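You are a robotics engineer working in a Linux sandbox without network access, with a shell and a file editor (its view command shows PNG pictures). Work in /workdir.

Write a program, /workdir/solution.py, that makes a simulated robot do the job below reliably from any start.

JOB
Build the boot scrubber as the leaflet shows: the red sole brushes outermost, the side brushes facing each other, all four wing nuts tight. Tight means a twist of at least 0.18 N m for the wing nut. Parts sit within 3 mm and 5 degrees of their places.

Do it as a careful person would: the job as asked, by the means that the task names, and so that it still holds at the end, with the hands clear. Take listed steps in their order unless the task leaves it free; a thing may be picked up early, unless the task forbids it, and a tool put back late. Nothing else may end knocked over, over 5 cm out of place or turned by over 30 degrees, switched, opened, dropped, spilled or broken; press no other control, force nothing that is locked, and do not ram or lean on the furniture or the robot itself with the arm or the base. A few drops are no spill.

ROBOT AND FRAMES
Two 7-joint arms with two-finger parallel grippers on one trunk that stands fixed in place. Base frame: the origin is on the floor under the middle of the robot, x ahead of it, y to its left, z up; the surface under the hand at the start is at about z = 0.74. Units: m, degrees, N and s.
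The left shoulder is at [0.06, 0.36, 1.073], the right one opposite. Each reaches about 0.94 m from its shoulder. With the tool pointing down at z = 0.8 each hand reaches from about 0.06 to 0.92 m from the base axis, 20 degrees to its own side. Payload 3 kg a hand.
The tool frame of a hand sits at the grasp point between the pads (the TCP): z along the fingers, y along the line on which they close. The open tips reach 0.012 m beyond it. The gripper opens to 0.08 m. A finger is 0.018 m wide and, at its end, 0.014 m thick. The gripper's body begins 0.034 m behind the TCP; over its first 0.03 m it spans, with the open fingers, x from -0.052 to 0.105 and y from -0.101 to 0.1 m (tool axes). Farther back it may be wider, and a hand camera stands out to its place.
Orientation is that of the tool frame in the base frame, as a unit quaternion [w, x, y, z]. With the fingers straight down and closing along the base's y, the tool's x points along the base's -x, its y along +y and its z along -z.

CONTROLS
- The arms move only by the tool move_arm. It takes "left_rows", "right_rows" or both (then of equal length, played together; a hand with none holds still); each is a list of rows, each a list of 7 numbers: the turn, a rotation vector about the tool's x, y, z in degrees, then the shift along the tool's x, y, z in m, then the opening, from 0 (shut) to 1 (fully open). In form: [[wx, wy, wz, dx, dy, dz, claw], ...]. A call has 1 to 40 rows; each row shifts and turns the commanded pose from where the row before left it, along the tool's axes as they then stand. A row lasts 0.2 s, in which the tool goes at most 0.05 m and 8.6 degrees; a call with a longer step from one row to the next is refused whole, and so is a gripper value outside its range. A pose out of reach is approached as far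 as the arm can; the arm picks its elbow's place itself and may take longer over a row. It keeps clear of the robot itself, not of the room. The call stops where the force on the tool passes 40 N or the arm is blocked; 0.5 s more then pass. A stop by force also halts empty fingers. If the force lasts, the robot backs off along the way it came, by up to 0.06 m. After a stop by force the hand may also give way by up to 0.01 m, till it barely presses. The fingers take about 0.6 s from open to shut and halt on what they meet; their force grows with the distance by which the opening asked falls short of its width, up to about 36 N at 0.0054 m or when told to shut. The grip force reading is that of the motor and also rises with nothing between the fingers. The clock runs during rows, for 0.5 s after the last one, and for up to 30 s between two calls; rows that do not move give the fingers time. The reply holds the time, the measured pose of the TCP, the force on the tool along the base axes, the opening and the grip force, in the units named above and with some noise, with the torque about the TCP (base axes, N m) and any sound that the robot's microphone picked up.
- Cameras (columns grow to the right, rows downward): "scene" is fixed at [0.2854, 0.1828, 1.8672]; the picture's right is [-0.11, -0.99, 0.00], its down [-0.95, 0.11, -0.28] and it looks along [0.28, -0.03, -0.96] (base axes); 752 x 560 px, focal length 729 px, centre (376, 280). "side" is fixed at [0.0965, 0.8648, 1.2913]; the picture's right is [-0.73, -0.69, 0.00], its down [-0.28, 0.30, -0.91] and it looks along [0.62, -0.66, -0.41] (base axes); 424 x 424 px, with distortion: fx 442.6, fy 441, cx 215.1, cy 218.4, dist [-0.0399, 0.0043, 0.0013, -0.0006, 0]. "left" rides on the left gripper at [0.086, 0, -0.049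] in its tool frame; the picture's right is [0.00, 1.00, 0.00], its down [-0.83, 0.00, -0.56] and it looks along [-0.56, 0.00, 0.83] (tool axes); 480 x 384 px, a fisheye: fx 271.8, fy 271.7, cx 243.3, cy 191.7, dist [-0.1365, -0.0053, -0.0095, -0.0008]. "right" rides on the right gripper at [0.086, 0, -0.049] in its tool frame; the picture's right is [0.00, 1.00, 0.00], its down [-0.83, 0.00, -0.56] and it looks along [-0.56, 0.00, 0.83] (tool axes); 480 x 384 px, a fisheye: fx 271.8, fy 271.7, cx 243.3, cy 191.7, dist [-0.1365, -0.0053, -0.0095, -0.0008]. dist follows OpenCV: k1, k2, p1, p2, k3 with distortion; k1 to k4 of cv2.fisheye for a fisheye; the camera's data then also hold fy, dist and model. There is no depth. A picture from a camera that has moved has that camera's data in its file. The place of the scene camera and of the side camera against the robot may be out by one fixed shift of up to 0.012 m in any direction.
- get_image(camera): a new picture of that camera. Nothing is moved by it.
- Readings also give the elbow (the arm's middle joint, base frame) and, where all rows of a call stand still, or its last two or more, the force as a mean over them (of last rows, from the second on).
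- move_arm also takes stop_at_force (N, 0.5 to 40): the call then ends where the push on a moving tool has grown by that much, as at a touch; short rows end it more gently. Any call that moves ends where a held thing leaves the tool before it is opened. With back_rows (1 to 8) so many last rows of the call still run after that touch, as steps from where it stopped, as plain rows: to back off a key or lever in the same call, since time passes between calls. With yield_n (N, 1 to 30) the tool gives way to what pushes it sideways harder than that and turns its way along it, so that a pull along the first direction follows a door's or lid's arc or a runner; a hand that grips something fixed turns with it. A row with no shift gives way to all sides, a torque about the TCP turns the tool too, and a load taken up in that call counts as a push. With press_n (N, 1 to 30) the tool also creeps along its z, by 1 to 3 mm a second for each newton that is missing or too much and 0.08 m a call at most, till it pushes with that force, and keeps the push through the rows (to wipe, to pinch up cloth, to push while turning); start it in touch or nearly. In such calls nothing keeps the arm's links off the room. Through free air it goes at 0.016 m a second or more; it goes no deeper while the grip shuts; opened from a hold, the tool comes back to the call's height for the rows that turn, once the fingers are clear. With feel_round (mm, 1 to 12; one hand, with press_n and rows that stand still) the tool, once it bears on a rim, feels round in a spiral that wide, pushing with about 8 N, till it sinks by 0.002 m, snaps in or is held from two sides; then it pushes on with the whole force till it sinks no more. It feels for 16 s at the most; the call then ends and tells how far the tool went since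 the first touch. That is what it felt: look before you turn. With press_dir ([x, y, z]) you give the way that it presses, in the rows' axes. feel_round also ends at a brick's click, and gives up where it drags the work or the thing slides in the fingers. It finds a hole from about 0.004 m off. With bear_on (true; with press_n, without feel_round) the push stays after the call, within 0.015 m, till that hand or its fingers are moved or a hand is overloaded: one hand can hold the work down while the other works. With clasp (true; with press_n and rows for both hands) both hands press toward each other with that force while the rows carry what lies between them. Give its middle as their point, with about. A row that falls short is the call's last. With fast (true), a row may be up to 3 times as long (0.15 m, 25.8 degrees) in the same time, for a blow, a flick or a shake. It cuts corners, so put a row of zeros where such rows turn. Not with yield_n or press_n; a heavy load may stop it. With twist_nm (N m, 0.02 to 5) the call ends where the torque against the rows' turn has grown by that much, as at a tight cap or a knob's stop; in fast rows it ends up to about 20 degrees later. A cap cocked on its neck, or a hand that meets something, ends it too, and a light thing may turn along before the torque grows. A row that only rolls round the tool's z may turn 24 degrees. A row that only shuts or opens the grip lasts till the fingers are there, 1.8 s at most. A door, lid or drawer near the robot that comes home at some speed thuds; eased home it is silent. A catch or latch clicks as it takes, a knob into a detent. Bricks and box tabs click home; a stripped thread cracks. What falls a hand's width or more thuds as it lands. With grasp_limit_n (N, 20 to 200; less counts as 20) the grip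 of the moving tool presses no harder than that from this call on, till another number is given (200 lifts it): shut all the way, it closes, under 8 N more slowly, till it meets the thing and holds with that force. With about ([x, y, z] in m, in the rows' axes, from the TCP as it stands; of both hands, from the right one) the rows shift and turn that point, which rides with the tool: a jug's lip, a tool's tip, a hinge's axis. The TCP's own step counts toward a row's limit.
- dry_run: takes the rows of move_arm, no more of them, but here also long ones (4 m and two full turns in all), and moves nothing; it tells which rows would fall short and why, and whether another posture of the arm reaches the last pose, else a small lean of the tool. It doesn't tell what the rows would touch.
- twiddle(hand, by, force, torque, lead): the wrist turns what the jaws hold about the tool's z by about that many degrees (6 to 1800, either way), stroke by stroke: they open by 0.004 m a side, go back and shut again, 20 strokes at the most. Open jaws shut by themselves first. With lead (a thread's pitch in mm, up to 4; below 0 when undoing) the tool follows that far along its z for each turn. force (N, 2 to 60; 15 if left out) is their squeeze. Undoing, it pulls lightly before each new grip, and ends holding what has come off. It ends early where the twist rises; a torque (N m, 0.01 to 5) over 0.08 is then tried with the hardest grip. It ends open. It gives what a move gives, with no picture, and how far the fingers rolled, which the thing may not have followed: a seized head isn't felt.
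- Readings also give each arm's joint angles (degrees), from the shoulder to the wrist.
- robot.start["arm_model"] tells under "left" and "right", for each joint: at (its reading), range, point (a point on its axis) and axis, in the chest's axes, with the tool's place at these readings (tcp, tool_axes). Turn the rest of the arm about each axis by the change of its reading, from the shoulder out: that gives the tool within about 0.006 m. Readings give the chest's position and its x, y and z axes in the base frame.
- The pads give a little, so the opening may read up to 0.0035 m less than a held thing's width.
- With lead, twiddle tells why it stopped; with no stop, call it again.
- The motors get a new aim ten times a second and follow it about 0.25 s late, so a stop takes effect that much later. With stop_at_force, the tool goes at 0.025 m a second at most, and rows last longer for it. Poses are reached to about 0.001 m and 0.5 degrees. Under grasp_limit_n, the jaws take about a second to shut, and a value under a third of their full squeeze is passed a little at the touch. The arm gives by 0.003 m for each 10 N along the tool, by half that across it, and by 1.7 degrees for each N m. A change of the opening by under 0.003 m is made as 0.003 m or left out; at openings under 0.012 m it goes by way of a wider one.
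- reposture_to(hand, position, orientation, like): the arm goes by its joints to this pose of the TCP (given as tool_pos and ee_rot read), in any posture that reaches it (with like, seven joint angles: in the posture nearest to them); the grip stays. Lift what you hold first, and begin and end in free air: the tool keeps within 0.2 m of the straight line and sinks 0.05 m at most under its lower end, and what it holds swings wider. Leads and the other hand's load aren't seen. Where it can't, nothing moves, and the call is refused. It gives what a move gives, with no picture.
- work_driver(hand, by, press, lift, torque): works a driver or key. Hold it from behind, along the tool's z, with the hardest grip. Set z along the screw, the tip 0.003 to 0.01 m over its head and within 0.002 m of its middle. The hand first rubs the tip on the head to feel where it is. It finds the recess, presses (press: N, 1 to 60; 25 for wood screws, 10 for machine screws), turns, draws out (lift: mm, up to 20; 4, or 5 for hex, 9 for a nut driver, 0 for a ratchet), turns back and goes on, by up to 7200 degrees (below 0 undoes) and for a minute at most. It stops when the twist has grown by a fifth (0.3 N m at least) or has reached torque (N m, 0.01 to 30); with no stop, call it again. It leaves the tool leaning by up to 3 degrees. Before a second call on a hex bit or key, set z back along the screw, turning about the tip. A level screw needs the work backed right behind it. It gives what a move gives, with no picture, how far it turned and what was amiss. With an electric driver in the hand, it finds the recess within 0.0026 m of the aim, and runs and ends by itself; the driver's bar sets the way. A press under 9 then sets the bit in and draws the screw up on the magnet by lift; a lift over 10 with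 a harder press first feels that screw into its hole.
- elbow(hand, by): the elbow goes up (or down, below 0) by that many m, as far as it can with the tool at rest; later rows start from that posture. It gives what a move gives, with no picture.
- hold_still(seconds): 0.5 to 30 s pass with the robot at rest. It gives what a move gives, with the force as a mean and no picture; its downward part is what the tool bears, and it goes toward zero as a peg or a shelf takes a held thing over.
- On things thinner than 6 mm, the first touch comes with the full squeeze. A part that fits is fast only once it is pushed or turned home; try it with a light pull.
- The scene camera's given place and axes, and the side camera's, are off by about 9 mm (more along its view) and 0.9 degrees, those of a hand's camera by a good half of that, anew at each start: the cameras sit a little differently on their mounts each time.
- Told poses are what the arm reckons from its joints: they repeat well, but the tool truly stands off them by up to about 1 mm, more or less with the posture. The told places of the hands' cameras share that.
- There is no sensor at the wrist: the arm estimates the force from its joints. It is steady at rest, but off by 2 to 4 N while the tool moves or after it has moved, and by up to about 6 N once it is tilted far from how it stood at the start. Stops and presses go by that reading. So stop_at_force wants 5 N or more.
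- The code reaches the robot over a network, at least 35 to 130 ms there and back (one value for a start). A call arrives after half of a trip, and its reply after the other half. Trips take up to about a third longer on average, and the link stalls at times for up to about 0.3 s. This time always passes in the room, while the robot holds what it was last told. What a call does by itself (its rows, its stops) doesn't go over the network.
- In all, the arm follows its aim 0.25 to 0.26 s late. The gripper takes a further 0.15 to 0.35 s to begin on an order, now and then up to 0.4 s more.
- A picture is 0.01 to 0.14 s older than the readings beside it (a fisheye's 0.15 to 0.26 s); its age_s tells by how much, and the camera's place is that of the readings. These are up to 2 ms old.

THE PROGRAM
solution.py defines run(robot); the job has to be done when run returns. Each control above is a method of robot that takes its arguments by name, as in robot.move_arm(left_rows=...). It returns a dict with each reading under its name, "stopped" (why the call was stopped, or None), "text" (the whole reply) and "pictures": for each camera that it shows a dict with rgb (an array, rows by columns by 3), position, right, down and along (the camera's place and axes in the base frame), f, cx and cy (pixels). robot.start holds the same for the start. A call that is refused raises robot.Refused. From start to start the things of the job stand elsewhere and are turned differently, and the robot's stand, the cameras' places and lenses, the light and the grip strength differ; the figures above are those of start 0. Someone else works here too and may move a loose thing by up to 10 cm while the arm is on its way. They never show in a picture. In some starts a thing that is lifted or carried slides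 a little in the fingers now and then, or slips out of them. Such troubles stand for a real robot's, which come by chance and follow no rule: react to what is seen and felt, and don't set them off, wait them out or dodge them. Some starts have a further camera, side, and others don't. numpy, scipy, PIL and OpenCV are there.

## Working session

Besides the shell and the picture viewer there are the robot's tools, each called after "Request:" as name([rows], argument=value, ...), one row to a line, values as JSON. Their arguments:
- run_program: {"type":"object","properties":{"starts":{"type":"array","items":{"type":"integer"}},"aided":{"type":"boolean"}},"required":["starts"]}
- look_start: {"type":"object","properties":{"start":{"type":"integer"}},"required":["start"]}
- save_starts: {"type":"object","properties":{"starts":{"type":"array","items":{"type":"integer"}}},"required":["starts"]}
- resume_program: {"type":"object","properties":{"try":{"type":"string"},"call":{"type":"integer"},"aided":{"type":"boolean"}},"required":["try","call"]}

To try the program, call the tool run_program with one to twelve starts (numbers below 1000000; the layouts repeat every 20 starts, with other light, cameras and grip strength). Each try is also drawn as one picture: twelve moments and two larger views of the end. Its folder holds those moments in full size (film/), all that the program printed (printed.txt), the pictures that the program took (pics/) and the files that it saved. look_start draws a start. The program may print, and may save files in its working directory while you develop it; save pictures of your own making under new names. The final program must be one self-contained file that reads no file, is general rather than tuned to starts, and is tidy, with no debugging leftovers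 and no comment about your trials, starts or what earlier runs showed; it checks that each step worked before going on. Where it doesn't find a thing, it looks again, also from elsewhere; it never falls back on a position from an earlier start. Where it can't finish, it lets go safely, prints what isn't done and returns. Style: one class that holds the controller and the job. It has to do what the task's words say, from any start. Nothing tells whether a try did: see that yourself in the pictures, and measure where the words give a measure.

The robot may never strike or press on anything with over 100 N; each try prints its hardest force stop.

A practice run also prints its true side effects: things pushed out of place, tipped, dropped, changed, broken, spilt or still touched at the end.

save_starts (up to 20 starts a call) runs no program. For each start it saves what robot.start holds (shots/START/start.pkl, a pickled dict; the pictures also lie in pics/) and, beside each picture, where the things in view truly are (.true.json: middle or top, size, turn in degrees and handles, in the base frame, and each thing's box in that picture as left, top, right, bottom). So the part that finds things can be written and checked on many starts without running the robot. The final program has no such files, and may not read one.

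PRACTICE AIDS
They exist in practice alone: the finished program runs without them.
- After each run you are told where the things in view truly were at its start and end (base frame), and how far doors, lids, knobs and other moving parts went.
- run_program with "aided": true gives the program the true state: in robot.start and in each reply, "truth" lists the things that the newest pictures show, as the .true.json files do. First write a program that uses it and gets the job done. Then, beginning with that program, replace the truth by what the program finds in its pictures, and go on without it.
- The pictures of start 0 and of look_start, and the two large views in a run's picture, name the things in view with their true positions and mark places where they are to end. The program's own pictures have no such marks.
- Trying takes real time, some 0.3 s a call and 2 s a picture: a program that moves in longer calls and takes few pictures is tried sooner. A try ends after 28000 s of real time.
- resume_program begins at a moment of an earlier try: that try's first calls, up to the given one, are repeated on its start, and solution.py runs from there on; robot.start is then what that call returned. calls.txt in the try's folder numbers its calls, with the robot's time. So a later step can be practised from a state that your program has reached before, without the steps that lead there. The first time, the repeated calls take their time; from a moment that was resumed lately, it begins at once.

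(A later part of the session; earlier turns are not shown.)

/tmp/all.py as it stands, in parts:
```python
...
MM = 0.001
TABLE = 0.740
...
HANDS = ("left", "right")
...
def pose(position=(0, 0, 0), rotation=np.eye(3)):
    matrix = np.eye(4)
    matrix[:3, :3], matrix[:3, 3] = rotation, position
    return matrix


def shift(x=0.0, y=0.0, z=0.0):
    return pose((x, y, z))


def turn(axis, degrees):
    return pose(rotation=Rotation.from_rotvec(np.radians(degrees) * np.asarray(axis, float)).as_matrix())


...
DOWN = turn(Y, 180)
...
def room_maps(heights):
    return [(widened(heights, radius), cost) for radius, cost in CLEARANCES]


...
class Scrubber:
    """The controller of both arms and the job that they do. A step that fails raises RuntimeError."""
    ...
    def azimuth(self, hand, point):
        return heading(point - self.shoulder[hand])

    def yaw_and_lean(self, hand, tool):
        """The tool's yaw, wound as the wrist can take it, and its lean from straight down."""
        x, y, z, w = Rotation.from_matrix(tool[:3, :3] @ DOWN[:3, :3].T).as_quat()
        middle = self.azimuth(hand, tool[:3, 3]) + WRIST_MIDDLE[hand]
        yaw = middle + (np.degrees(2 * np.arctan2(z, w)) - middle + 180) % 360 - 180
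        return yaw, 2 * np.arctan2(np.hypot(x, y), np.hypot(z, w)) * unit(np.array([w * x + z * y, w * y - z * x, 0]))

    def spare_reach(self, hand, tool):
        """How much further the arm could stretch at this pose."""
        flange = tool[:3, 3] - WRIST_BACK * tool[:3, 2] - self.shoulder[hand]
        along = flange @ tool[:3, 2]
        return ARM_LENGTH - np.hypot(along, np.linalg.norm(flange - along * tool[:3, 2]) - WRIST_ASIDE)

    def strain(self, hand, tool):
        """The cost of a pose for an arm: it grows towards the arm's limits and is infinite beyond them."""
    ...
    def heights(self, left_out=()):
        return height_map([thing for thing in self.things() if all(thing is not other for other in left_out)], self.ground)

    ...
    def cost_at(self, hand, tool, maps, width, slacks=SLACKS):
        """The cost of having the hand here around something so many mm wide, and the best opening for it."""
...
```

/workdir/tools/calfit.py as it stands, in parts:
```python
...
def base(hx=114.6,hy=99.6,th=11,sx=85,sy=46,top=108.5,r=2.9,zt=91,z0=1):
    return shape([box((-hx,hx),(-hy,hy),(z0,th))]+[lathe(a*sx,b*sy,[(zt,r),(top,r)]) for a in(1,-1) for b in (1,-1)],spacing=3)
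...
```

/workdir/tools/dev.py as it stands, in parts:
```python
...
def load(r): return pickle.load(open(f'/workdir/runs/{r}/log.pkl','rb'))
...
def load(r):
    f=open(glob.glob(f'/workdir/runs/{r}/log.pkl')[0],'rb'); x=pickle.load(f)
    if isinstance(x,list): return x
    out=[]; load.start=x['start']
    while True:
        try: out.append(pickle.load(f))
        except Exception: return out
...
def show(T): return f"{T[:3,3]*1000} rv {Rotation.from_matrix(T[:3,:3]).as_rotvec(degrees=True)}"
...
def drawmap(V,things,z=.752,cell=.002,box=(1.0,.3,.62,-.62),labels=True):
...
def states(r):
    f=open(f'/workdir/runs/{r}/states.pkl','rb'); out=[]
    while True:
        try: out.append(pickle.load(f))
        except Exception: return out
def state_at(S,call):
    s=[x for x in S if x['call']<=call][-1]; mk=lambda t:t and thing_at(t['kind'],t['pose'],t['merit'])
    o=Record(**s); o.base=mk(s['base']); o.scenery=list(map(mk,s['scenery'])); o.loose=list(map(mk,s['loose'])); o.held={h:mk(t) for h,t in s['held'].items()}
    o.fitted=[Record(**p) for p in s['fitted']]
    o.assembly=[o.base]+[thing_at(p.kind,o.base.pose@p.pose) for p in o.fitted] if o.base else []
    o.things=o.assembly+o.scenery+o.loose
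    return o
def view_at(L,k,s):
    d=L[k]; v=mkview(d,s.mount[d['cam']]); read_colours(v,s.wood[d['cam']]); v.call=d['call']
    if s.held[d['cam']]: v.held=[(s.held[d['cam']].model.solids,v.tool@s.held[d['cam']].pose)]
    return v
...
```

```bash
cd /workdir; cat src/e_map.py
```

```text
# ---------------------------------------------------------------- the table seen from above, one cell to a millimetre

MAP_CORNER, MAP_SIZE = np.float32([0.15, -0.8]), (1000, 1600)


def cells(points):
    """The map's indices under points."""
    return tuple(np.clip(((points[..., k] - MAP_CORNER[k]) / MM + 0.5).astype(np.int32), 0, MAP_SIZE[k] - 1) for k in (0, 1))


def map_points(heights, step):
    """The points on a height map at every so many cells."""
    x, y = np.meshgrid(*(MAP_CORNER[k] + np.arange(0, MAP_SIZE[k], step, dtype=np.float32) * MM for k in (0, 1)), indexing="ij")
    return np.dstack([x, y, heights[::step, ::step]])


def height_map(things, ground=TABLE):
    heights = np.full(MAP_SIZE, ground, np.float32)
    for thing in things:
        for body in thing.model.obstacles:
            rows, columns = cells(apply(thing.pose, body.corners))
            x, y = (MAP_CORNER[k] + np.arange(c.min(), c.max() + 1) * MM for k, c in enumerate((rows, columns)))
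            normals = body.normals @ thing.pose[:3, :3].T
            top, bottom = np.inf, -np.inf
            for (a, b, c), d in zip(normals, body.offsets - normals @ thing.pose[:3, 3]):
                level = -(a * x[:, None] + b * y + d) / (c if abs(c) > 1e-9 else 1e-9)
                top, bottom = (np.minimum(top, level), bottom) if c >= -1e-9 else (top, np.maximum(bottom, level))
            patch = heights[rows.min():rows.max() + 1, columns.min():columns.max() + 1]
            np.maximum(patch, np.where(top > bottom, top, 0), out=patch)
    return heights


def widened(image, radius):
    """The image with its high parts grown by so many cells."""
    return cv2.dilate(image, cv2.getStructuringElement(cv2.MORPH_ELLIPSE if radius < 5 else cv2.MORPH_RECT, (2 * radius + 1,) * 2))


def largest_patch(mask):
    _, labels, stats, _ = cv2.connectedComponentsWithStats(mask.astype(np.uint8))
    return (labels == 1 + stats[1:, cv2.CC_STAT_AREA].argmax()) if len(stats) > 1 else mask


def full_size(image):
    return cv2.resize(image.astype(np.float32), MAP_SIZE[::-1])


def table_top(views):
    """Which cells lie over the table, away from its rim."""
    wood = sum(colour_plan(views, map_points(height_map([]), 4), name) for name in GROUNDS) > 0.7
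    wood = largest_patch(cv2.morphologyEx(wood.astype(np.uint8), cv2.MORPH_OPEN, np.ones((4, 4))))
    top = cv2.fillConvexPoly(np.zeros(wood.shape, np.uint8), cv2.convexHull(cv2.findNonZero(wood.astype(np.uint8))), 1)
    return full_size(cv2.erode(top, np.ones((17, 17)))) > 0.5


def cloth_heights(views, things, table):
    """The table's height with a heap where the cloth lies."""
    views = [without(view, things, ["yellow"]) for view in views]
    cloth = (colour_plan(views, map_points(height_map([]) + 0.015, 4), "yellow") > 0.5) & table[::4, ::4]
    cloth = largest_patch(cv2.morphologyEx(cloth.astype(np.uint8), cv2.MORPH_CLOSE, np.ones((7, 7))))
    depth = cv2.distanceTransform(cloth.astype(np.uint8), cv2.DIST_L2, 3) * 4 * MM
    return full_size(TABLE + np.minimum(3 * depth, np.minimum(0.02 + depth, 0.06)))


# ---------------------------------------------------------------- searching for poses

def best_views(views, point, count=3):
    def worth(view):
        ray = point - view.camera[:3, 3]
        around = point + 0.03 * np.array([X, -X, Y, -Y, 0 * Z])
        return colours_at(view, apply(inverse(view.camera), around), 0)[1].mean() * ray[2] ** 2 / (ray @ ray) ** 2
    return sorted(views, key=worth, reverse=True)[:count]


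def upright_axis(placed):
    """That one of the pose's six axis directions which points most nearly up."""
    axes = np.vstack([placed[:3, :3].T, -placed[:3, :3].T])
    return axes[axes[:, 2].argmax()]


def tipped(model, placed, up):
    """The pose turned about the thing's middle till its most upright axis points this way."""
    now = upright_axis(placed)
    return stepped(placed, [0, 0, 0, *unit(np.cross(now, up)) * np.radians(angle_between(now, up))], apply(placed, model.middle))


def lowest(model, placed):
    return apply(placed, model.corners)[:, 2].min()


def middle_of(thing):
    return apply(thing.pose, thing.model.middle)


def thing_at(kind, placed, merit=1.0):
    return Record(kind=kind, model=SHAPES[kind], pose=placed, merit=merit)


def judged(views, kind, placed, blockers=(), credit=1.0):
    """A thing at a pose, with a merit from 0 to 1 for how well the views bear it out."""
    model = SHAPES[kind]
    colour, edges = likeness(views, model, placed[None])[0], edge_support(views, model, placed, blockers)
    return Record(kind=kind, model=model, pose=placed, merit=credit * float(np.sqrt(colour * edges)), colour=colour, edges=edges)


def fit_level(views, kind, placed, blockers=(), span=12 * MM):
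    """The thing fitted to the views without a change of its height or tilt."""
    model = SHAPES[kind]
    for way in placed[:3, :3].T:
        if abs(way[2]) < 0.7:
            placed = slid(views, model, placed, unit(way * [1, 1, 0]), min(span, np.ptp(apply(placed, model.corners) @ way) / 8), blockers)
    reaches = (8, 5, 3, 2, 1) if len(model.rests) == 1 else (3, 2, 1, 1)
    return judged(views, kind, refine(views, model, placed, springs((6, 6, 0.01), (0.01, 0.01, 10)), reaches, blockers), blockers)


def fit(views, kind, placed, heights, blockers=()):
    """The best fit near a pose: lying level on what is under it, or else leaning."""
    model = SHAPES[kind]
    level = tipped(model, placed, Z)
    if len(model.rests) == 1:
        level[2, 3] = TABLE
        return max((fit_level(views, kind, level @ turn(Z, yaw), blockers, span) for yaw, span in ((0, 0), (0, 0.015), (90, 0.025))), key=merit_of)
    under = heights[cells(apply(level, model.patches[:, :3]))]
    under = np.sort(np.append(under[under < lowest(model, placed) + 12 * MM], under.min())).round(4)
    floors = np.unique(under[int(0.7 * len(under)):])
    fits = [fit_level(views, kind, shift(z=floor - lowest(model, level)) @ level, blockers) for floor in {floors[0], floors[-1]}]
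    if model.size.max() > 0.05:
        along = placed[:3, 0]
        placed = slid(views, model, tipped(model, placed, unit(Z - along[2] * along)), along, 12 * MM, blockers)
        stiffness = springs((4, 4, 3), (0.01, 3, 10), turn(Z, heading(along)))
    else:
        stiffness = springs((4, 4, 3), (10, 10, 10))
    placed = refine(views, model, placed, stiffness, (3, 2, 1, 1), blockers)
    rise = min(np.unique(under) - lowest(model, placed), key=abs)
    if abs(rise) < 4 * MM or lowest(model, placed) < under[0]:
        placed = refine(views, model, shift(z=rise) @ placed, stiffness + springs((99, 99, 0.01), (99, 99, 99)), (2, 1), blockers)
    best = max(*fits, judged(views, kind, placed, blockers, 0.95 if under[-1] > under[0] else 0.88), key=merit_of)
    if kind == SIDE and abs(best.pose[2, 2]) > 0.7 and tufts(views, best.pose @ turn(Z, 180)) > tufts(views, best.pose):
        return judged(views, kind, refine(views, model, best.pose @ turn(Z, 180), springs((2, 2, 0.01), (0.01, 0.01, 2)), blockers=blockers), blockers)
    return best


def solids_of(things):
    return [(thing.model.solids, thing.pose) for thing in things]


def merit_of(thing):
    return thing.merit


def locate(views, kinds, spots, heights, blockers=()):
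    """The best fit of a thing of one of these kinds that lies in any attitude with its middle over one of the spots.

    For each attitude and half of the compass, a swarm of poses closes in on the colours; weak swarms drop out.
    """
    random, swarms = np.random.default_rng(0), []
    for kind in kinds:
        model = SHAPES[kind]
        for rest, yaw in product(model.rests, (0, np.pi)):
            centred = rest @ pose(-model.middle)
            half = apply(centred, model.corners).max(0)
            steps = np.zeros((150, 6))
            steps[:, :3] = spots[random.integers(len(spots), size=150)] - Z * lowest(model, centred)
            steps[:, 5] = yaw + random.uniform(-np.pi / 2, np.pi / 2, 150)
            spread = np.array([half[0] / 4, half[1] / 3, 3 * MM, 0.08, min(0.08, 3 * MM / half[0]), 0.5 * half[:2].min() / half[:2].max()])
            spread[2:5] *= len(model.rests) > 1
            swarms.append(Record(kind=kind, frames=nudge(steps), centred=centred, spread=spread))
    for scale, keep, share in ((1, 8, 0.2), (1, 6, 0.4), (0.7, 5, 0.5), (0.6, 4, 0.6), (0.4, 3, 0.65), (0.3, 2, 0.7), (0.2, 2, 0.75), (0, 1, 0.8)):
        for swarm in swarms:
            merits = likeness(views, SHAPES[swarm.kind], swarm.frames @ swarm.centred)
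            best = swarm.frames[np.argsort(-merits)[:keep]]
            tries = best[random.integers(keep, size=60)] @ nudge(random.normal(size=(60, 6)) * swarm.spread * scale)
            swarm.frames, swarm.merit = np.vstack([best, tries]), merits.max()
        swarms = [swarm for swarm in swarms if swarm.merit >= share * max(map(merit_of, swarms))]
    swarms = sorted(swarms, key=merit_of)[-4:]
    return max((fit(views, swarm.kind, swarm.frames[0] @ swarm.centred, heights, blockers) for swarm in swarms), key=merit_of)


def search(views, kinds, known, region, wanted, least=0.4):
    """Up to so many things of these kinds, which look alike, that the views show in a region besides the known ones."""
    model, found = SHAPES[kinds[0]], []
    materials = {name for kind in kinds for name in SHAPES[kind].materials}
    heights = height_map(known if len(model.rests) > 1 else [])
    points, region = map_points(heights, 4), region[::4, ::4].copy()
    views, blockers = [without(view, known, materials) for view in views], []
    if "mat" in materials:
        blockers = solids_of(known)
        for view in views:
            view.clear = view.clear & ~covered(view, blockers, 3 * MM)
    size = np.median(model.size) / (4 * MM)
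    for _ in range(wanted + 8):
        plan = np.zeros(region.shape, np.float32)
        plan[region] = np.max([colour_plan(views, points[region] + 0.7 * min(model.size) * Z, name) for name in materials], axis=0)
        strength = cv2.GaussianBlur(plan, (0, 0), size / 3)
        if strength.max() < 0.15 or len(found) == wanted:
            break
        peak = points[np.unravel_index(strength.argmax(), strength.shape)]
        near = np.linalg.norm(points[..., :2] - peak[:2], axis=-1) < 0.55 * model.size.max()
        spots = points[near & (strength > 0.6 * strength.max())]
        thing = locate(best_views(views, peak, 3 if len(model.rests) > 1 else 5), kinds, spots, heights, blockers)
        if thing.merit > least and region[tuple(c // 4 for c in cells(middle_of(thing)))]:
            found.append(thing)
            views = [without(view, [thing], materials) for view in views]
        else:
            region &= ~(near & (strength > 0.4 * strength.max()))
    return found


def spot_base(views):
    """The rough pose of the base, from its green rim, which no part covers."""
    points, options = map_points(height_map([]), 4), []
    green = colour_plan(views, points + 12 * MM * Z, "green").astype(np.float32)
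    offsets = np.dstack(np.meshgrid(*[np.arange(-45, 46) * 4 * MM] * 2, indexing="ij"))
    for yaw in range(0, 180, 3):
        outside = (np.abs(offsets @ turn(Z, yaw)[:2, :2]) - SHAPES[BASE].size[:2] / 2).max(-1)
        merit = cv2.filter2D(green, -1, -np.sign(outside) * (np.abs(outside) < 14 * MM))
        options.append((merit.max(), pose(points.reshape(-1, 3)[merit.argmax()]) @ turn(Z, yaw)))
    return max(options, key=lambda option: option[0])[1]


def fit_base(views, placed, fitted, others=()):
    """The base, with these parts on it, fitted to the views from near a pose."""
    for reaches in ((8, 5, 3), (2, 1, 1)):
        blockers = [(SHAPES[part.kind].solids, placed @ part.pose) for part in fitted] + solids_of(others)
        placed = refine(views, SHAPES[BASE], placed, springs((8, 8, 0.01), (0.01, 0.01, 4)), reaches, blockers)
    return thing_at(BASE, placed, edge_support(views, SHAPES[BASE], placed, blockers))


def sorted_out(views, base, fitted, table, least):
    """The scenery and the loose parts that the views show besides the base and the parts fitted to it."""
    def wanted(kinds):
        return sum(len(PLACES[kind]) for kind in kinds) - sum(thing.kind in kinds for thing in fitted)

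    known, long_parts = [base, *fitted], []
    scenery = search(views, [LEAFLET], known, table, 1, 0.3)
    for kind in (RED, YELLOW, BAR, SIDE):
        long_parts += search(views, [kind], known + scenery + long_parts, table, wanted([kind]), 0.3)
    scenery += search(views, [WIDE_MAT, SQUARE_MAT], known + scenery + long_parts, table, 2, 0.3)
    heights = height_map(known + scenery)
    long_parts = [fit(best_views(views, middle_of(thing)), thing.kind, thing.pose, heights) for thing in long_parts]
    return scenery, long_parts + search(views, [SPACER, NUT], known + scenery + long_parts, table, wanted([SPACER, NUT]), least)


def neighbours(thing, things):
    return [other for other in things if other is not thing and distance(other.pose, thing.pose) < 0.25]


def fit_again(views, thing, others, radius):
    """The thing fitted to close views, in whatever attitude it lies within the radius of where it was."""
    heights = height_map(others)
    points = map_points(heights, 2)
    spots = points[np.linalg.norm(points[..., :2] - middle_of(thing)[:2], axis=-1) < radius]
    views, blockers = [without(view, others, set(thing.model.materials)) for view in views], solids_of(others)
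    return max(locate(views, [thing.kind], spots, heights, blockers), fit(views, thing.kind, thing.pose, heights, blockers), key=merit_of)
```

```bash
cd /workdir; cat > /tmp/a.py <<'E'
exec(open('/workdir/tools/dev.py').read())
S=states('013_start1'); s=state_at(S,33)
print(show(s.base.pose), s.shoulder)
class R: pass
o=Scrubber.__new__(Scrubber); o.shoulder=s.shoulder; o.base=s.base; o.fitted=[]; o.scenery=s.scenery; o.loose=s.loose; o.ground=TABLE; o.failed_grips=[]
maps=room_maps(o.heights())
for hand in HANDS:
  for yaw in (90,-90):
    for pitch in (0,12,-12,24,-24):
        t=s.base.pose@shift(z=.028)@turn(Z,yaw)@DOWN@turn(Y,pitch)
        print(hand,yaw,pitch,round(o.spare_reach(hand,t)/MM),o.strain(hand,t),o.cost_at(hand,t,maps,56,[(4,0)]),o.strain(hand,shift(-.2)@t), o.yaw_and_lean(hand,t)[0]-o.azimuth(hand,t[:3,3]))
L=load('013_start1'); V=[view_at(L,k,s) for k in range(8)]
cv2.imwrite('v/a.png',drawmap(V,s.things,box=(1.1,.3,.62,-.62)))
E
python /tmp/a.py
```

```text
[772.99 -94.44 739.72] rv [ -0.    -0.   168.74] {'left': array([0.06, 0.36, 1.07]), 'right': array([ 0.06, -0.36,  1.07])}
left 90 0 -45 inf (inf, None) 0.7762644348928895 -68.74897673073565
left 90 12 -61 inf (inf, None) 0.9857014089191002 -68.74893125971607
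left 90 -12 -32 inf (inf, None) 0.9856792324943037 -68.74902220170088
left 90 24 -80 inf (inf, None) 1.1951406608275974 -68.74888477279092
left 90 -24 -23 inf (inf, None) 1.1951190009232495 -68.74906868845846
left -90 0 -45 inf (inf, None) inf 111.25102326926448
left -90 12 -32 inf (inf, None) inf 111.25097779829925
left -90 -12 -61 inf (inf, None) inf 111.25106874028394
left -90 24 -23 inf (inf, None) inf 111.2509313115416
left -90 -24 -80 inf (inf, None) inf 111.2511152272091
right 90 0 40 inf (inf, None) inf -121.67991966251765
right 90 12 58 inf (inf, None) inf -121.67987419149813
right 90 -12 16 inf (inf, None) inf -121.67996513348294
right 90 24 73 inf (inf, None) inf -121.67982770457303
right 90 -24 -10 inf (inf, None) inf -121.68001162024052
right -90 0 40 0.3240140708768037 (np.float64(inf), 0.06) 0.2854612413422022 58.320080337482395
right -90 12 16 3.239274222434469 (np.float64(inf), 0.06) 0.49487553371066884 58.320034866517105
right -90 -12 58 0.5334515501365644 (np.float64(inf), 0.06) 0.49489872060196294 58.32012580850186
right -90 24 -10 inf (inf, None) 0.7043147856200861 58.319988379759465
right -90 -24 73 0.7428913185664521 (np.float64(inf), 0.06) 0.7043384890318507 58.32017229542696
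```

View /workdir/v/a.png

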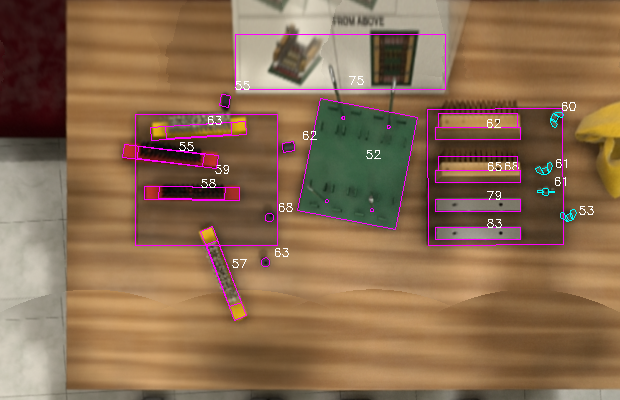

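```bash
cd /workdir; grep -v "sight\|last look\|hold " runs/013_start6/out.txt | cut -c1-200 | sed -n 24,80p
```

```text
228 c114 p36 base left [-0.1  0.1 -0. ][-0. -0.  0.] 0.654
228 c114 p36 ====== red sole brush 3 cpu 29
236 c118 p38 inspect red sole brush 0.729 [729.9 390.1 748.7][ 0.  -0.  91.2] moved 0.869
236 c118 p38 plan left 8.171 2.0 [-14.    0.   18.6][180.   0.  -0.] 0.042 (np.float64(5.6569436326056275), 0.003, 0.03)
250 c126 p40 hover 0.384 [-0.7 -0.  -0. ][-0. -0. -0.]
253 c128 p40 lowered 3.697 rim 8.0 fall 3.0
253 c128 p40 let go at 3.697
262 c134 p42 base left [-0.1 -0.  -0. ][-0. -0. -0.] 0.654
262 c134 p42 ====== red sole brush 4 cpu 32
280 c139 p44 base right [ 1.2  1.7 -0. ][ 0.  0. -0.] 0.686
292 c145 p46 inspect clamp bar 0.865 [ 578.9 -178.5  748.7][ -0.   -0.  -89.1] moved 0.059
292 c145 p46 plan right 5.538 1.0 [ 0.   0.  14.6][180.   0.  -0.] 0.04 (np.float64(4.139922297336043), 0.03, 0.034)
304 c153 p48 hover 0.72 [-0.1  0.4  0. ][-0.  -0.  -0.3]
309 c155 p48 lowered 63.03 rim 82.0 fall 30.0
310 c156 p48 let go at 63.03
319 c162 p50 base right [-0.  -0.1  0. ][ 0.  0. -0.] 0.669
Could not fit a clamp bar: the clamp bar does not sit at its place.
346 c180 p58 survey ba59 le75 sq69 sq68 cl82 si63 si65 sp67 wi68 wi55 sp65 sp76 wi62 sp42 wi64 cpu 56
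374 c185 p60 base right [0.3 1.3 0. ][-0.   0.   0.1] 0.634
386 c191 p62 inspect clamp bar 0.849 [ 635.  -177.5  748.7][ -0.  -0. -89.] moved 0.575
386 c191 p62 plan right 8.046 1.0 [-0.   0.  14.6][180.   0.   0.] 0.034 (np.float64(4.137964454354753), 0.03, 0.034)
400 c199 p64 hover 0.689 [ 0.1  0.2 -0. ][0.  0.  0.3]
404 c201 p64 lowered 73.071 rim 82.0 fall 30.0
406 c202 p64 let go at 73.071
414 c208 p66 base right [ 0.2  0.4 -0. ][-0.  0. -0.] 0.648
Could not fit a clamp bar: the clamp bar does not sit at its place.
440 c226 p74 survey ba64 le66 wi59 sq73 si68 si59 wi61 sp74 wi57 wi34 sp65 wi55 sp66 wi63 cpu 80
Could not fit a clamp bar: no clamp bar is to be seen.
482 c245 p82 survey ba62 le65 sq64 sq71 cl77 si68 si67 wi64 wi60 sp77 wi58 sp65 sp66 sp55 wi63 cpu 97
507 c250 p84 base left [-0.5 -0.8 -0. ][-0.   0.   0.2] 0.708
518 c256 p86 inspect clamp bar 0.565 [619.3 140.4 840.7][-0.   0.2  0.8] moved 2.103
518 c256 p86 plan left 3.452 0.2 [ 0.  0. 11.][  -0. -180.   -0.] 0.04 (np.float64(3.1255519226210353), 0.03, 0.034)
531 c264 p88 hover 0.601 [-0.3 -0.4  0. ][-0.  -0.  -0.3]
537 c266 p88 lowered 30.266 rim 82.0 fall 30.0
537 c266 p88 let go at 30.266
545 c272 p90 base left [-0.2  0.1 -0. ][-0. -0.  0.] 0.639
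Could not fit a clamp bar: the clamp bar does not sit at its place.
571 c289 p98 survey ba59 le73 sq71 sq69 cl63 si61 si62 sp65 sp77 wi69 wi59 wi53 sp65 sp56 wi64 cpu 113
600 c294 p100 base left [-0.3  0.1 -0. ][-0.  -0.   0.1] 0.641
607 c298 p102 inspect clamp bar 0.643 [618.7 139.9 776.8][-0.   0.2  1.1] moved 0.884
607 c298 p102 plan left 16.568 1.4 [ 1.8  0.  10.8][  -0. -168.   -0.] 0.04 (np.float64(2.8351435539004437), 0.025, 0.034)
624 c306 p104 hover 0.509 [-0.5 -0.2  0.1][-0.   0.  -0.1]
631 c308 p104 lowered 26.459 rim 82.0 fall 25.0
631 c308 p104 let go at 26.459
640 c314 p106 base left [-0.2  0.1 -0. ][-0. -0.  0.] 0.603
Could not fit a clamp bar: the clamp bar does not sit at its place.
663 c331 p114 survey ba68 le64 wi60 sq71 cl71 si67 si59 wi60 sp75 wi58 sp66 sp65 wi55 wi65 sp39 cpu 142
696 c337 p116 base left [-0.7 -0.7 -0. ][-0.  -0.   0.4] 0.638
708 c343 p118 inspect clamp bar 0.649 [618.5 140.2 777.1][  -0.2   -0.  -178.9] moved 1.468
708 c343 p118 plan left 23.597 8.4 [ 1.8  0.  10.8][179.    0.  -18.8] 0.04 (np.float64(2.8353455355980026), 0.025, 0.034)
727 c351 p120 hover 0.513 [-0.8  0.2  0.2][-0.  -0.  -0.1]
732 c353 p120 lowered 59.036 rim 82.0 fall 25.0
733 c354 p120 let go at 58.036
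742 c360 p122 base left [-0.   0.1 -0. ][-0. -0.  0.] 0.638
Could not fit a clamp bar: the clamp bar does not sit at its place.
766 c377 p130 survey ba65 le68 sq64 sq70 cl78 si67 si68 wi62 sp77 wi58 sp64 wi57 sp66 sp56 wi64 cpu 172
798 c382 p132 base left [-0.2 -0.6 -0. ][ 0.  -0.   0.4] 0.656
```

```bash
cd /workdir; for s in 3 4 5 6 7 8 16 17 19; do echo "== $s"; grep -h "lowered\|felt\|let go\|Could not\|Not done\|built\|hover" runs/013_start$s/out.txt | awk '/hover/{h=$0; sub(/.*hover [0-9.]* /,"",h); next} /lowered/{l=$5; r=$7; f=$9; c=$2; next} /felt/{ft=ft" felt "$5; next} /let go/{ if (l>f+2 || ft!="") printf "%s low %.0f rim %.0f fall %.0f go %.0f %s %s\n",c,l,r,f,$7,ft,h; ft=""; next} {print substr($0,1,130)}'; done
```

```text
== 3
Could not fit a yellow sole brush: the yellow sole brush has moved.
Could not fit a yellow sole brush: the yellow sole brush slipped out of the left hand.
Could not fit a yellow sole brush: a yellow sole brush has left its slot.
c595 low 14 rim 14 fall 4 go 6  felt 6.0 [ 0.3 -0.5 -0. ][ 0.  0. -0.]
Could not fit a wing nut: the wing nut slipped out of the right hand.
Could not fit a wing nut: no hand gets at the wing nut.
Could not fit a wing nut: no hand gets at the wing nut.
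Could not fit a wing nut: no hand gets at the wing nut.
Could not fit a wing nut: no hand gets at the wing nut.
Could not fit a wing nut: no hand gets at the wing nut.
Could not fit a wing nut: no hand gets at the wing nut.
Could not fit a wing nut: no hand gets at the wing nut.
Could not fit a wing nut: no hand gets at the wing nut.
Not done: fit a wing nut, tighten a wing nut, check that a wing nut has stayed tight, check that a wing nut has stayed tight, chec
== 4
c64 low 2 rim 8 fall 0 go 2  [ 0.2 -0.7 -0. ][ 0.  -0.   0.1]
c173 low 81 rim 82 fall 30 go 19  felt 19.221 [ 0.  -0.1  0. ][0.  0.  0.1]
Could not fit a yellow sole brush: a yellow sole brush has left its slot.
c220 low 82 rim 82 fall 30 go 21  felt 21.344 [ 0.1  0.6 -0. ][-0.  -0.  -0.2]
c246 low 71 rim 72 fall 25 go 20  felt 20.35 [-0.6  0.4  0. ][-0.  -0.   0.1]
c307 low 71 rim 72 fall 25 go 21  felt 21.18 [-0.8 -0.4 -0. ][-0.  -0.   0.2]
c335 low 50 rim 50 fall 0 go -0  felt -0.031 [ 0.1  0.  -0. ][ 0.  -0.   0.3]
c379 low 13 rim 14 fall 4 go 5  felt 5.045 [-0.5 -0.2 -0. ][ 0.   0.  -0.2]
c444 low 12 rim 14 fall 4 go 5  felt 5.003 [-0.4 -0.3 -0. ][-0.   0.   0.2]
c505 low 13 rim 14 fall 4 go 5  felt 5.077 [-0.9 -0.3 -0. ][ 0.  -0.  -0.2]
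c610 low 14 rim 14 fall 4 go 6  felt 5.649 [ 0.4 -0.8 -0. ][0.  0.  0.4]
The boot scrubber is built.
== 5
Could not fit a red sole brush: a red sole brush has left its slot.
Could not fit a red sole brush: a red sole brush has left its slot.
c336 low 54 rim 72 fall 25 go 54  [-0.2 -0.4  0. ][-0.  0. -0.]
c359 low 31 rim 50 fall 0 go 30  [-0.1  1.1 -0. ][-0.  -0.  -0.3]
c690 low 7 rim 14 fall 4 go 7  [0.9 0.4 0. ][-0.   0.  -0.1]
The boot scrubber is built.
== 6
c155 low 63 rim 82 fall 30 go 63  [-0.1  0.4  0. ][-0.  -0.  -0.3]
Could not fit a clamp bar: the clamp bar does not sit at its place.
c201 low 73 rim 82 fall 30 go 73  [ 0.1  0.2 -0. ][0.  0.  0.3]
Could not fit a clamp bar: the clamp bar does not sit at its place.
Could not fit a clamp bar: no clamp bar is to be seen.
Could not fit a clamp bar: the clamp bar does not sit at its place.
Could not fit a clamp bar: the clamp bar does not sit at its place.
c353 low 59 rim 82 fall 25 go 58  [-0.8  0.2  0.2][-0.  -0.  -0.1]
Could not fit a clamp bar: the clamp bar does not sit at its place.
Could not fit a clamp bar: the clamp bar does not sit at its place.
Could not fit a red sole brush: a red sole brush has left its slot.
Not done: fit a red sole brush, fit a clamp bar, fit a clamp bar, fit a spacer, fit a spacer, fit a spacer, fit a spacer, fit a si
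== 7
Could not fit a red sole brush: the red sole brush has moved.
c352 low 32 rim 50 fall 0 go 0  [-0.3 -0.5  0. ][-0.   0.   0.2]
c556 low 13 rim 14 fall 4 go 6  felt 5.518 [-0.7  0.2 -0. ][ 0. -0.  0.]
The boot scrubber is built.
== 8
Could not fit a red sole brush: a red sole brush has left its slot.
Could not fit a side brush: the side brush does not sit at its place.
Could not fit a wing nut: the right hand did not close on the wing nut as it should.
Could not fit a wing nut: there is no room to set the wing nut down.
Could not fit a wing nut: the right arm fell short of its aim (out of reach).
Could not fit a wing nut: the right arm fell short of its aim (out of reach).
Could not fit a wing nut: the right arm fell short of its aim (out of reach).
Could not fit a wing nut: the right arm fell short of its aim (out of reach).
Could not fit a wing nut: the right arm fell short of its aim (out of reach).
Could not fit a wing nut: the right arm fell short of its aim (out of reach).
Could not fit a wing nut: the right arm fell short of its aim (out of reach).
Not done: fit a wing nut, tighten a wing nut, check that a wing nut has stayed tight, check that a wing nut has stayed tight, chec
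== 16
Could not fit a red sole brush: the red sole brush has moved.
Could not fit a yellow sole brush: a yellow sole brush has left its slot.
c253 low 53 rim 72 fall 25 go 26  [ 0.4  0.3 -0. ][-0.  -0.  -0.1]
Could not fit a spacer: no spacer is to be seen.
Could not fit a wing nut: the wing nut is not where it was.
Could not fit a wing nut: the wing nut is not where it was.
Could not fit a wing nut: there is no room to set the wing nut down.
c811 low 16 rim 14 fall 4 go 7  felt 6.908 [ 0.5  0.4 -0. ][-0.  0.  0.]
The boot scrubber is built.
== 17
Could not fit a red sole brush: the red sole brush does not go in.
c183 low 3 rim 8 fall 3 go 3  felt 10.486 felt 8.332 felt 9.094 [-0.6 -0.2  0. ][-0.   0.   0.2]
c208 low 69 rim 82 fall 30 go 64  [0.5 0.7 0. ][ 0.  -0.  -0.2]
Could not fit a red sole brush: a red sole brush has left its slot.
Could not fit a red sole brush: a red sole brush has left its slot.
Could not fit a clamp bar: the clamp bar slipped out of the right hand.
Could not fit a clamp bar: the clamp bar is not where it was.
Could not fit a red sole brush: a red sole brush has left its slot.
Could not fit a red sole brush: a red sole brush has left its slot.
Could not fit a red sole brush: a red sole brush has left its slot.
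c401 low 81 rim 82 fall 20 go 14  felt 13.964 [0.8 0.7 0. ][-0.   0.  -0.3]
Could not fit a yellow sole brush: a yellow sole brush has left its slot.
Could not fit a clamp bar: the clamp bar does not sit at its place.
Could not fit a yellow sole brush: a yellow sole brush has left its slot.
Could not fit a clamp bar: no clamp bar is to be seen.
Could not fit a clamp bar: no clamp bar is to be seen.
c614 low 54 rim 72 fall 25 go 54  [-0.5  0.  -0. ][-0.  -0.  -0.1]
Could not fit a side brush: the right arm fell short of its aim (stopped in row 4 (right hand): the held thing left the tool; the 
Could not fit a side brush: the right arm fell short of its aim (stopped in row 4 (right hand): the held thing left the tool; the 
Could not fit a wing nut: the right arm fell short of its aim (out of reach).
Could not fit a wing nut: the right arm fell short of its aim (out of reach).
Could not fit a wing nut: the right arm fell short of its aim (out of reach).
Could not fit a wing nut: the right arm fell short of its aim (out of reach).
Could not fit a wing nut: the right arm fell short of its aim (out of reach).
Could not fit a wing nut: the right arm fell short of its aim (out of reach).
Could not fit a wing nut: the right arm fell short of its aim (out of reach).
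Could not fit a wing nut: the right arm fell short of its aim (out of reach).
Not done: fit a wing nut, tighten a wing nut, fit a wing nut, tighten a wing nut, fit a wing nut, tighten a wing nut, fit a wing n
== 19
c86 low 5 rim 8 fall 3 go 1  [-1.2 -0.2  0. ][-0.  -0.  -0.1]
Could not fit a yellow sole brush: the yellow sole brush does not sit at its place.
Could not fit a yellow sole brush: the yellow sole brush is not where it was.
Could not fit a yellow sole brush: the left arm fell short of its aim (stopped in row 16 (left hand): the force on the tool passed
Could not fit a red sole brush: a red sole brush has left its slot.
c301 low 54 rim 72 fall 25 go 24  [ 0.5 -0.  -0. ][ 0.  -0.  -0.1]
c407 low 50 rim 50 fall 0 go -0  felt -0.273 [ 0.1 -0.6 -0. ][ 0.   0.  -0.3]
c428 low 31 rim 50 fall 0 go 31  [-0.5  0.5  0. ][-0.  -0.  -0.2]
c560 low 14 rim 14 fall 4 go 6  felt 5.615 [-1.6 -0.4  0. ][-0.  -0.  -0.2]
Could not fit a wing nut: the wing nut is not where it was.
Could not fit a wing nut: no wing nut is to be seen.
Could not fit a wing nut: the right hand did not close on the wing nut as it should.
Could not fit a wing nut: no hand gets at the wing nut.
Could not fit a wing nut: no hand gets at the wing nut.
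Could not fit a wing nut: no hand gets at the wing nut.
Could not fit a wing nut: no hand gets at the wing nut.
Could not fit a wing nut: no hand gets at the wing nut.
Not done: fit a wing nut, tighten a wing nut, check that a wing nut has stayed tight, check that a wing nut has stayed tight, chec
```

```bash
cd /workdir; for s in 3 4 5 8 16 17 19; do echo "== $s"; grep -B1 "has left its slot" runs/013_start$s/out.txt | grep -v "^--\|^Could" | cut -c1-200; done
```

```text
== 3
542 c264 p84 sight yellow sole brush (0.52, '[ 0.6 -0.3  3.1][-0.5 -1.3  0.5]') (0.47, '[ 0.6 -0.3  2.8][-0.3 -1.1  0.5]')
== 4
357 c180 p55 sight yellow sole brush (0.53, '[1.  0.1 7.4][-1.3 -3.1  0.3]') (0.47, '[1.  0.1 7.4][-1.3 -3.1  0.3]')
== 5
286 c149 p48 sight red sole brush (0.55, '[ 0.4  0.9 -2.3][ 0.5  1.4 -0. ]') (0.5, '[ 0.4  0.8 -2.2][0.3 1.6 0. ]')
353 c172 p58 sight red sole brush (0.61, '[0.4 1.  2.2][-2.1 -1.   0.4]') (0.55, '[0.3 0.6 1.5][-2.4 -0.4  0.2]')
== 8
428 c203 p60 sight red sole brush (0.51, '[-0.2  0.8 -2.7][0.3 2.2 0.2]') (0.46, '[-0.2  0.9 -2.7][0.3 2.1 0.2]')
== 16
376 c189 p63 sight yellow sole brush (0.55, '[ 0.2 -0.6 -2.4][0.2 2.  0.1]') (0.48, '[-0.3 -0.4 -4.4][0.2 3.1 0.2]')
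== 17
430 c215 p68 sight red sole brush (0.64, '[ 0.8  0.4 -2.6][ 0.3 -0.9  0.5]') (0.58, '[ 0.9  0.2 -3. ][ 0.2 -0.9  0.4]')
479 c237 p78 sight red sole brush (0.67, '[ 1.   0.1 -3.6][ 0.3 -1.   0.3]') (0.6, '[ 1.   0.1 -3.7][ 0.3 -1.   0.3]')
647 c318 p111 sight red sole brush (0.65, '[ 0.6  0.4 -2.5][ 0.2 -1.   0.5]') (0.58, '[ 0.6  0.4 -2.6][ 0.2 -1.   0.5]')
695 c340 p121 sight red sole brush (0.65, '[ 1.3  0.1 -3.9][ 0.2 -1.1  0.2]') (0.58, '[ 1.3  0.1 -3.9][ 0.2 -1.1  0.2]')
747 c363 p131 sight red sole brush (0.66, '[ 0.8  0.3 -2.8][ 0.2 -0.7  0.4]') (0.59, '[ 0.9  0.3 -3. ][ 0.2 -0.6  0.4]')
842 c408 p147 sight yellow sole brush (0.56, '[-1.3 -0.8 -5.6][ 0.2  2.7 -0.1]') (0.5, '[-0.8 -0.6 -7.7][ 0.   1.7 -0.1]')
1040 c493 p179 sight yellow sole brush (0.43, '[ 1.1  0.4 -0.2][0.  2.4 0.1]') (0.39, '[ 1.1  0.4 -0.3][-0.   2.5  0.1]')
== 19
499 c236 p82 sight red sole brush (0.54, '[ 0.2  1.2 -2.7][0.4 1.7 0.2]') (0.48, '[ 0.2  1.2 -2.6][0.4 1.7 0.2]')
```

```bash
cd /workdir; grep -n -B6 -A3 "did not close\|no room" runs/013_start8/out.txt | cut -c1-210; grep -n "out of reach" runs/013_start8/calls2.txt | cut -c1-60 | head -3; n=$(grep -n "out of reach" runs/013_start8/calls2.txt | head -1 | cut -d: -f1); sed -n "$((n-26)),$((n+4))p" runs/013_start8/calls2.txt | cut -c1-290
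```

```text
190-1328 c564 p146 sight wing nut (0.5, '[-0.3 -0.6 -1.5][  0.   -0.2 -15. ]') (0.45, '[-0.3 -0.7 -1.6][  0.   -0.2 -15.3]')
191-1328 c564 p146 sight wing nut (0.35, '[ 0.  -0.5 -0.6][ 0.  -0.1 -7.3]') (0.32, '[ 0.  -0.5 -0.8][ 0.1  0.  -7.8]')
192-1328 c564 p146 sight wing nut (0.47, '[-0.7  0.6 -0.2][-0.1 -0.   9.8]') (0.42, '[-0.6  0.6 -0.2][-0.1 -0.   9.9]')
193-1336 c568 p148 inspect wing nut 0.544 [ 852.2 -439.7  747.1][88.7 15.8 -3.1] moved 10.173
194-1336 c568 p148 plan right 50.684 4.4 [4.  9.5 8.8][  24.2 -114.   114. ] 0.035 None
195-1340 c571 p149 last look 0.658 [ 0.  -0.2  0. ][-0.   0.   0.2]
196:Could not fit a wing nut: the right hand did not close on the wing nut as it should.
197-1377 c594 p157 survey ba65 le73 sq63 sq60 wi68 wi39 cpu 117
198-1392 c598 p159 inspect wing nut 0.676 [ 716.7 -414.6  755.8][ 79.1 -51.  -51. ] moved 1.529
199-1392 c598 p159 plan right 34.824 4.4 [-7.9  0.  14.1][-86.6  86.6 -56.2] 0.05 None
--
219-1637 c687 p172 inspect wing nut 0.54 [ 851.3 -442.4  747.1][88.2 17.4 -3.5] moved 9.375
220-1637 c687 p172 plan right 54.318 4.4 [-4.  -9.5  8.8][-88.6 -18.8 -18.8] 0.035 None
221-1642 c690 p173 last look 0.726 [0.2 0.1 0. ][ 0.   0.  -0.8]
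222-1666 c702 p175 inspect wing nut 0.585 [ 435.  -245.4  747.1][  37.5 -104.4 -104.4] moved 2.219
223-1666 c702 p175 plan right 35.043 4.4 [-7.9  0.  14.1][-86.6  86.6 -56.2] 0.05 None
224-1672 c705 p176 last look 0.566 [ 0.2  0.2 -0. ][-0.   0.   0.1]
225:Could not fit a wing nut: there is no room to set the wing nut down.
226-Could not fit a wing nut: the right arm fell short of its aim (out of reach).
227-Could not fit a wing nut: the right arm fell short of its aim (out of reach).
228-Could not fit a wing nut: the right arm fell short of its aim (out of reach).
750:750 1688.1 move_arm r 9  [0.4268, -0.2366, 0.9001] w 0.0
751:751 1690.8 move_arm r 12  [0.3881, -0.3426, 0.9587] w 0.
752:752 1691.7 move_arm r 8  [0.3865, -0.348, 0.9594] w 0.04
724 dry_run right hand would fall short: row 1, 3, 4, 5, 6, 7, 8, 9 (row 1: joint 5, 6 at its end (1 is at the shoulder); short by 0.01 m and 0.0 degrees; another
725 dry_run right hand would fall short: row 1, 2, 3, 4, 5, 6 (row 1: joint 5, 6 at its end (1 is at the shoulder); short by 0.01 m and 0.0 degrees; another postu
726 dry_run right hand would fall short: row 1, 2, 3, 4, 5, 6 (row 1: joint 5, 6 at its end (1 is at the shoulder); short by 0.01 m and 0.0 degrees; another postu
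727 dry_run right hand would fall short: row 1, 3, 4, 5, 6, 7, 8, 9 (row 1: joint 5, 6 at its end (1 is at the shoulder); short by 0.01 m and 0.0 degrees; another
728 dry_run right hand would fall short: row 1, 2, 3, 4, 5, 6, 7 (row 1: joint 5, 6 at its end (1 is at the shoulder); short by 0.01 m and 0.0 degrees; another po
729 dry_run right hand would fall short: row 1, 2, 3, 4, 5, 6, 7 (row 1: joint 5, 6 at its end (1 is at the shoulder); short by 0.01 m and 0.0 degrees; another po
730 dry_run right hand would fall short: row 1, 2, 3, 4, 5, 6, 7 (row 1: joint 5, 6 at its end (1 is at the shoulder); short by 0.01 m and 0.0 degrees; another po
731 dry_run right hand would fall short: row 1, 2, 3, 4, 5, 6, 7 (row 1: joint 5, 6 at its end (1 is at the shoulder); short by 0.01 m and 0.0 degrees; another po
732 dry_run right hand would fall short: row 1, 2, 3, 4, 5, 6, 7 (row 1: joint 5, 6 at its end (1 is at the shoulder); short by 0.01 m and 0.0 degrees; another po
733 dry_run right hand would fall short: row 1, 2, 3, 4, 5, 6 (row 1: joint 5, 6 at its end (1 is at the shoulder); short by 0.01 m and 0.0 degrees; another postu
734 dry_run right hand would fall short: row 1, 2, 3, 4, 5, 6 (row 1: joint 5, 6 at its end (1 is at the shoulder); short by 0.01 m and 0.0 degrees; another postu
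735 dry_run right hand would fall short: row 1, 2, 3, 4, 5, 6 (row 1: joint 5, 6 at its end (1 is at the shoulder); short by 0.01 m and 0.0 degrees; another postu
736 dry_run right hand would fall short: row 1, 2, 3, 4, 5, 6, 7 (row 1: joint 5, 6 at its end (1 is at the shoulder); short by 0.01 m and 0.0 degrees; another po
737 dry_run right hand would fall short: row 1, 2, 3, 4, 5, 6 (row 1: joint 5, 6 at its end (1 is at the shoulder); short by 0.01 m and 0.0 degrees; another postu
738 dry_run right hand would fall short: row 1, 2, 3, 4, 5, 6, 7 (row 1: joint 5, 6 at its end (1 is at the shoulder); short by 0.01 m and 0.0 degrees; another po
739 dry_run right hand would fall short: row 1, 2, 3, 4, 5, 6, 7 (row 1: joint 5, 6 at its end (1 is at the shoulder); short by 0.01 m and 0.0 degrees; another po
740 dry_run right hand would fall short: row 1, 2, 3, 4, 5, 6, 7 (row 1: joint 5, 6 at its end (1 is at the shoulder); short by 0.01 m and 0.0 degrees; another po
741 dry_run right hand would fall short: row 1, 2, 3, 4, 5, 6 (row 1: joint 5, 6 at its end (1 is at the shoulder); short by 0.01 m and 0.0 degrees; another postu
742 dry_run right hand would fall short: row 1, 2, 3, 4, 5, 6 (row 1: joint 5, 6 at its end (1 is at the shoulder); short by 0.01 m and 0.0 degrees; another postu
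743 dry_run right hand would fall short: row 1, 2, 3, 4, 5, 6 (row 1: joint 5, 6 at its end (1 is at the shoulder); short by 0.01 m and 0.0 degrees; another postu
744 dry_run right hand would fall short: row 1, 3, 4, 5, 6, 7, 8, 9 (row 1: joint 5, 6 at its end (1 is at the shoulder); short by 0.01 m and 0.0 degrees; another
745 dry_run right hand would fall short: row 1, 2, 3, 4, 5, 6 (row 1: joint 5, 6 at its end (1 is at the shoulder); short by 0.01 m and 0.0 degrees; another postu
746 dry_run right hand would fall short: row 1, 2, 3, 4, 5, 6 (row 1: joint 5, 6 at its end (1 is at the shoulder); short by 0.01 m and 0.0 degrees; another postu
747 dry_run right hand would fall short: row 1, 3, 4, 5, 6, 7, 8, 9 (row 1: joint 5, 6 at its end (1 is at the shoulder); short by 0.01 m and 0.0 degrees; another
748 dry_run right hand would fall short: row 1, 2, 3, 4, 5, 6, 7 (row 1: joint 5, 6 at its end (1 is at the shoulder); short by 0.01 m and 0.0 degrees; another po
749 1686.0 move_arm r 1  [0.4275, -0.2365, 0.7765] w 0.0427 0.1 F [0.6, -0.6, -0.2] T [-0.03, 0.05, -0.09]  
750 1688.1 move_arm r 9  [0.4268, -0.2366, 0.9001] w 0.0427 0.0 F [-1.3, -0.8, 0.5] T [0.15, -0.12, 0.03]  {'right hand out of reach, approached as far as the arm can': 'row 7 (row 7: joint 5, 6 at its end (1 is at the shoulder); short by 0.01 m and 0.0 degrees)'}
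751 1690.8 move_arm r 12  [0.3881, -0.3426, 0.9587] w 0.0427 0.0 F [0.3, -1.0, -0.6] T [0.08, 0.07, 0.08]  {'right hand out of reach, approached as far as the arm can': 'row 5 (row 5: joint 5, 6 at its end (1 is at the shoulder); short by 0.032 m and 6.0 degrees)'}
752 1691.7 move_arm r 8  [0.3865, -0.348, 0.9594] w 0.0427 0.1 F [-0.8, -0.3, 0.4] T [-0.05, -0.09, 0.03]  {'right hand out of reach, approached as far as the arm can': 'row 1 (row 1: joint 5, 6 at its end (1 is at the shoulder); short by 0.027 m and 5.0 degrees)'}
753 1692.5 move_arm r 8  [0.3849, -0.3514, 0.9607] w 0.0427 0.0 F [0.8, 0.0, 1.0] T [-0.12, 0.23, -0.08]  {'right hand out of reach, approached as far as the arm can': 'row 1 (row 1: joint 5, 6 at its end (1 is at the shoulder); short by 0.026 m and 5.0 degrees)'}
754 1693.3 move_arm r 8  [0.3831, -0.3567, 0.9614] w 0.0427 0.0 F [-0.8, -0.3, -1.1] T [0.18, -0.02, 0.08]  {'right hand out of reach, approached as far as the arm can': 'row 1 (row 1: joint 5, 6 at its end (1 is at the shoulder); short by 0.026 m and 5.0 degrees)'}
```

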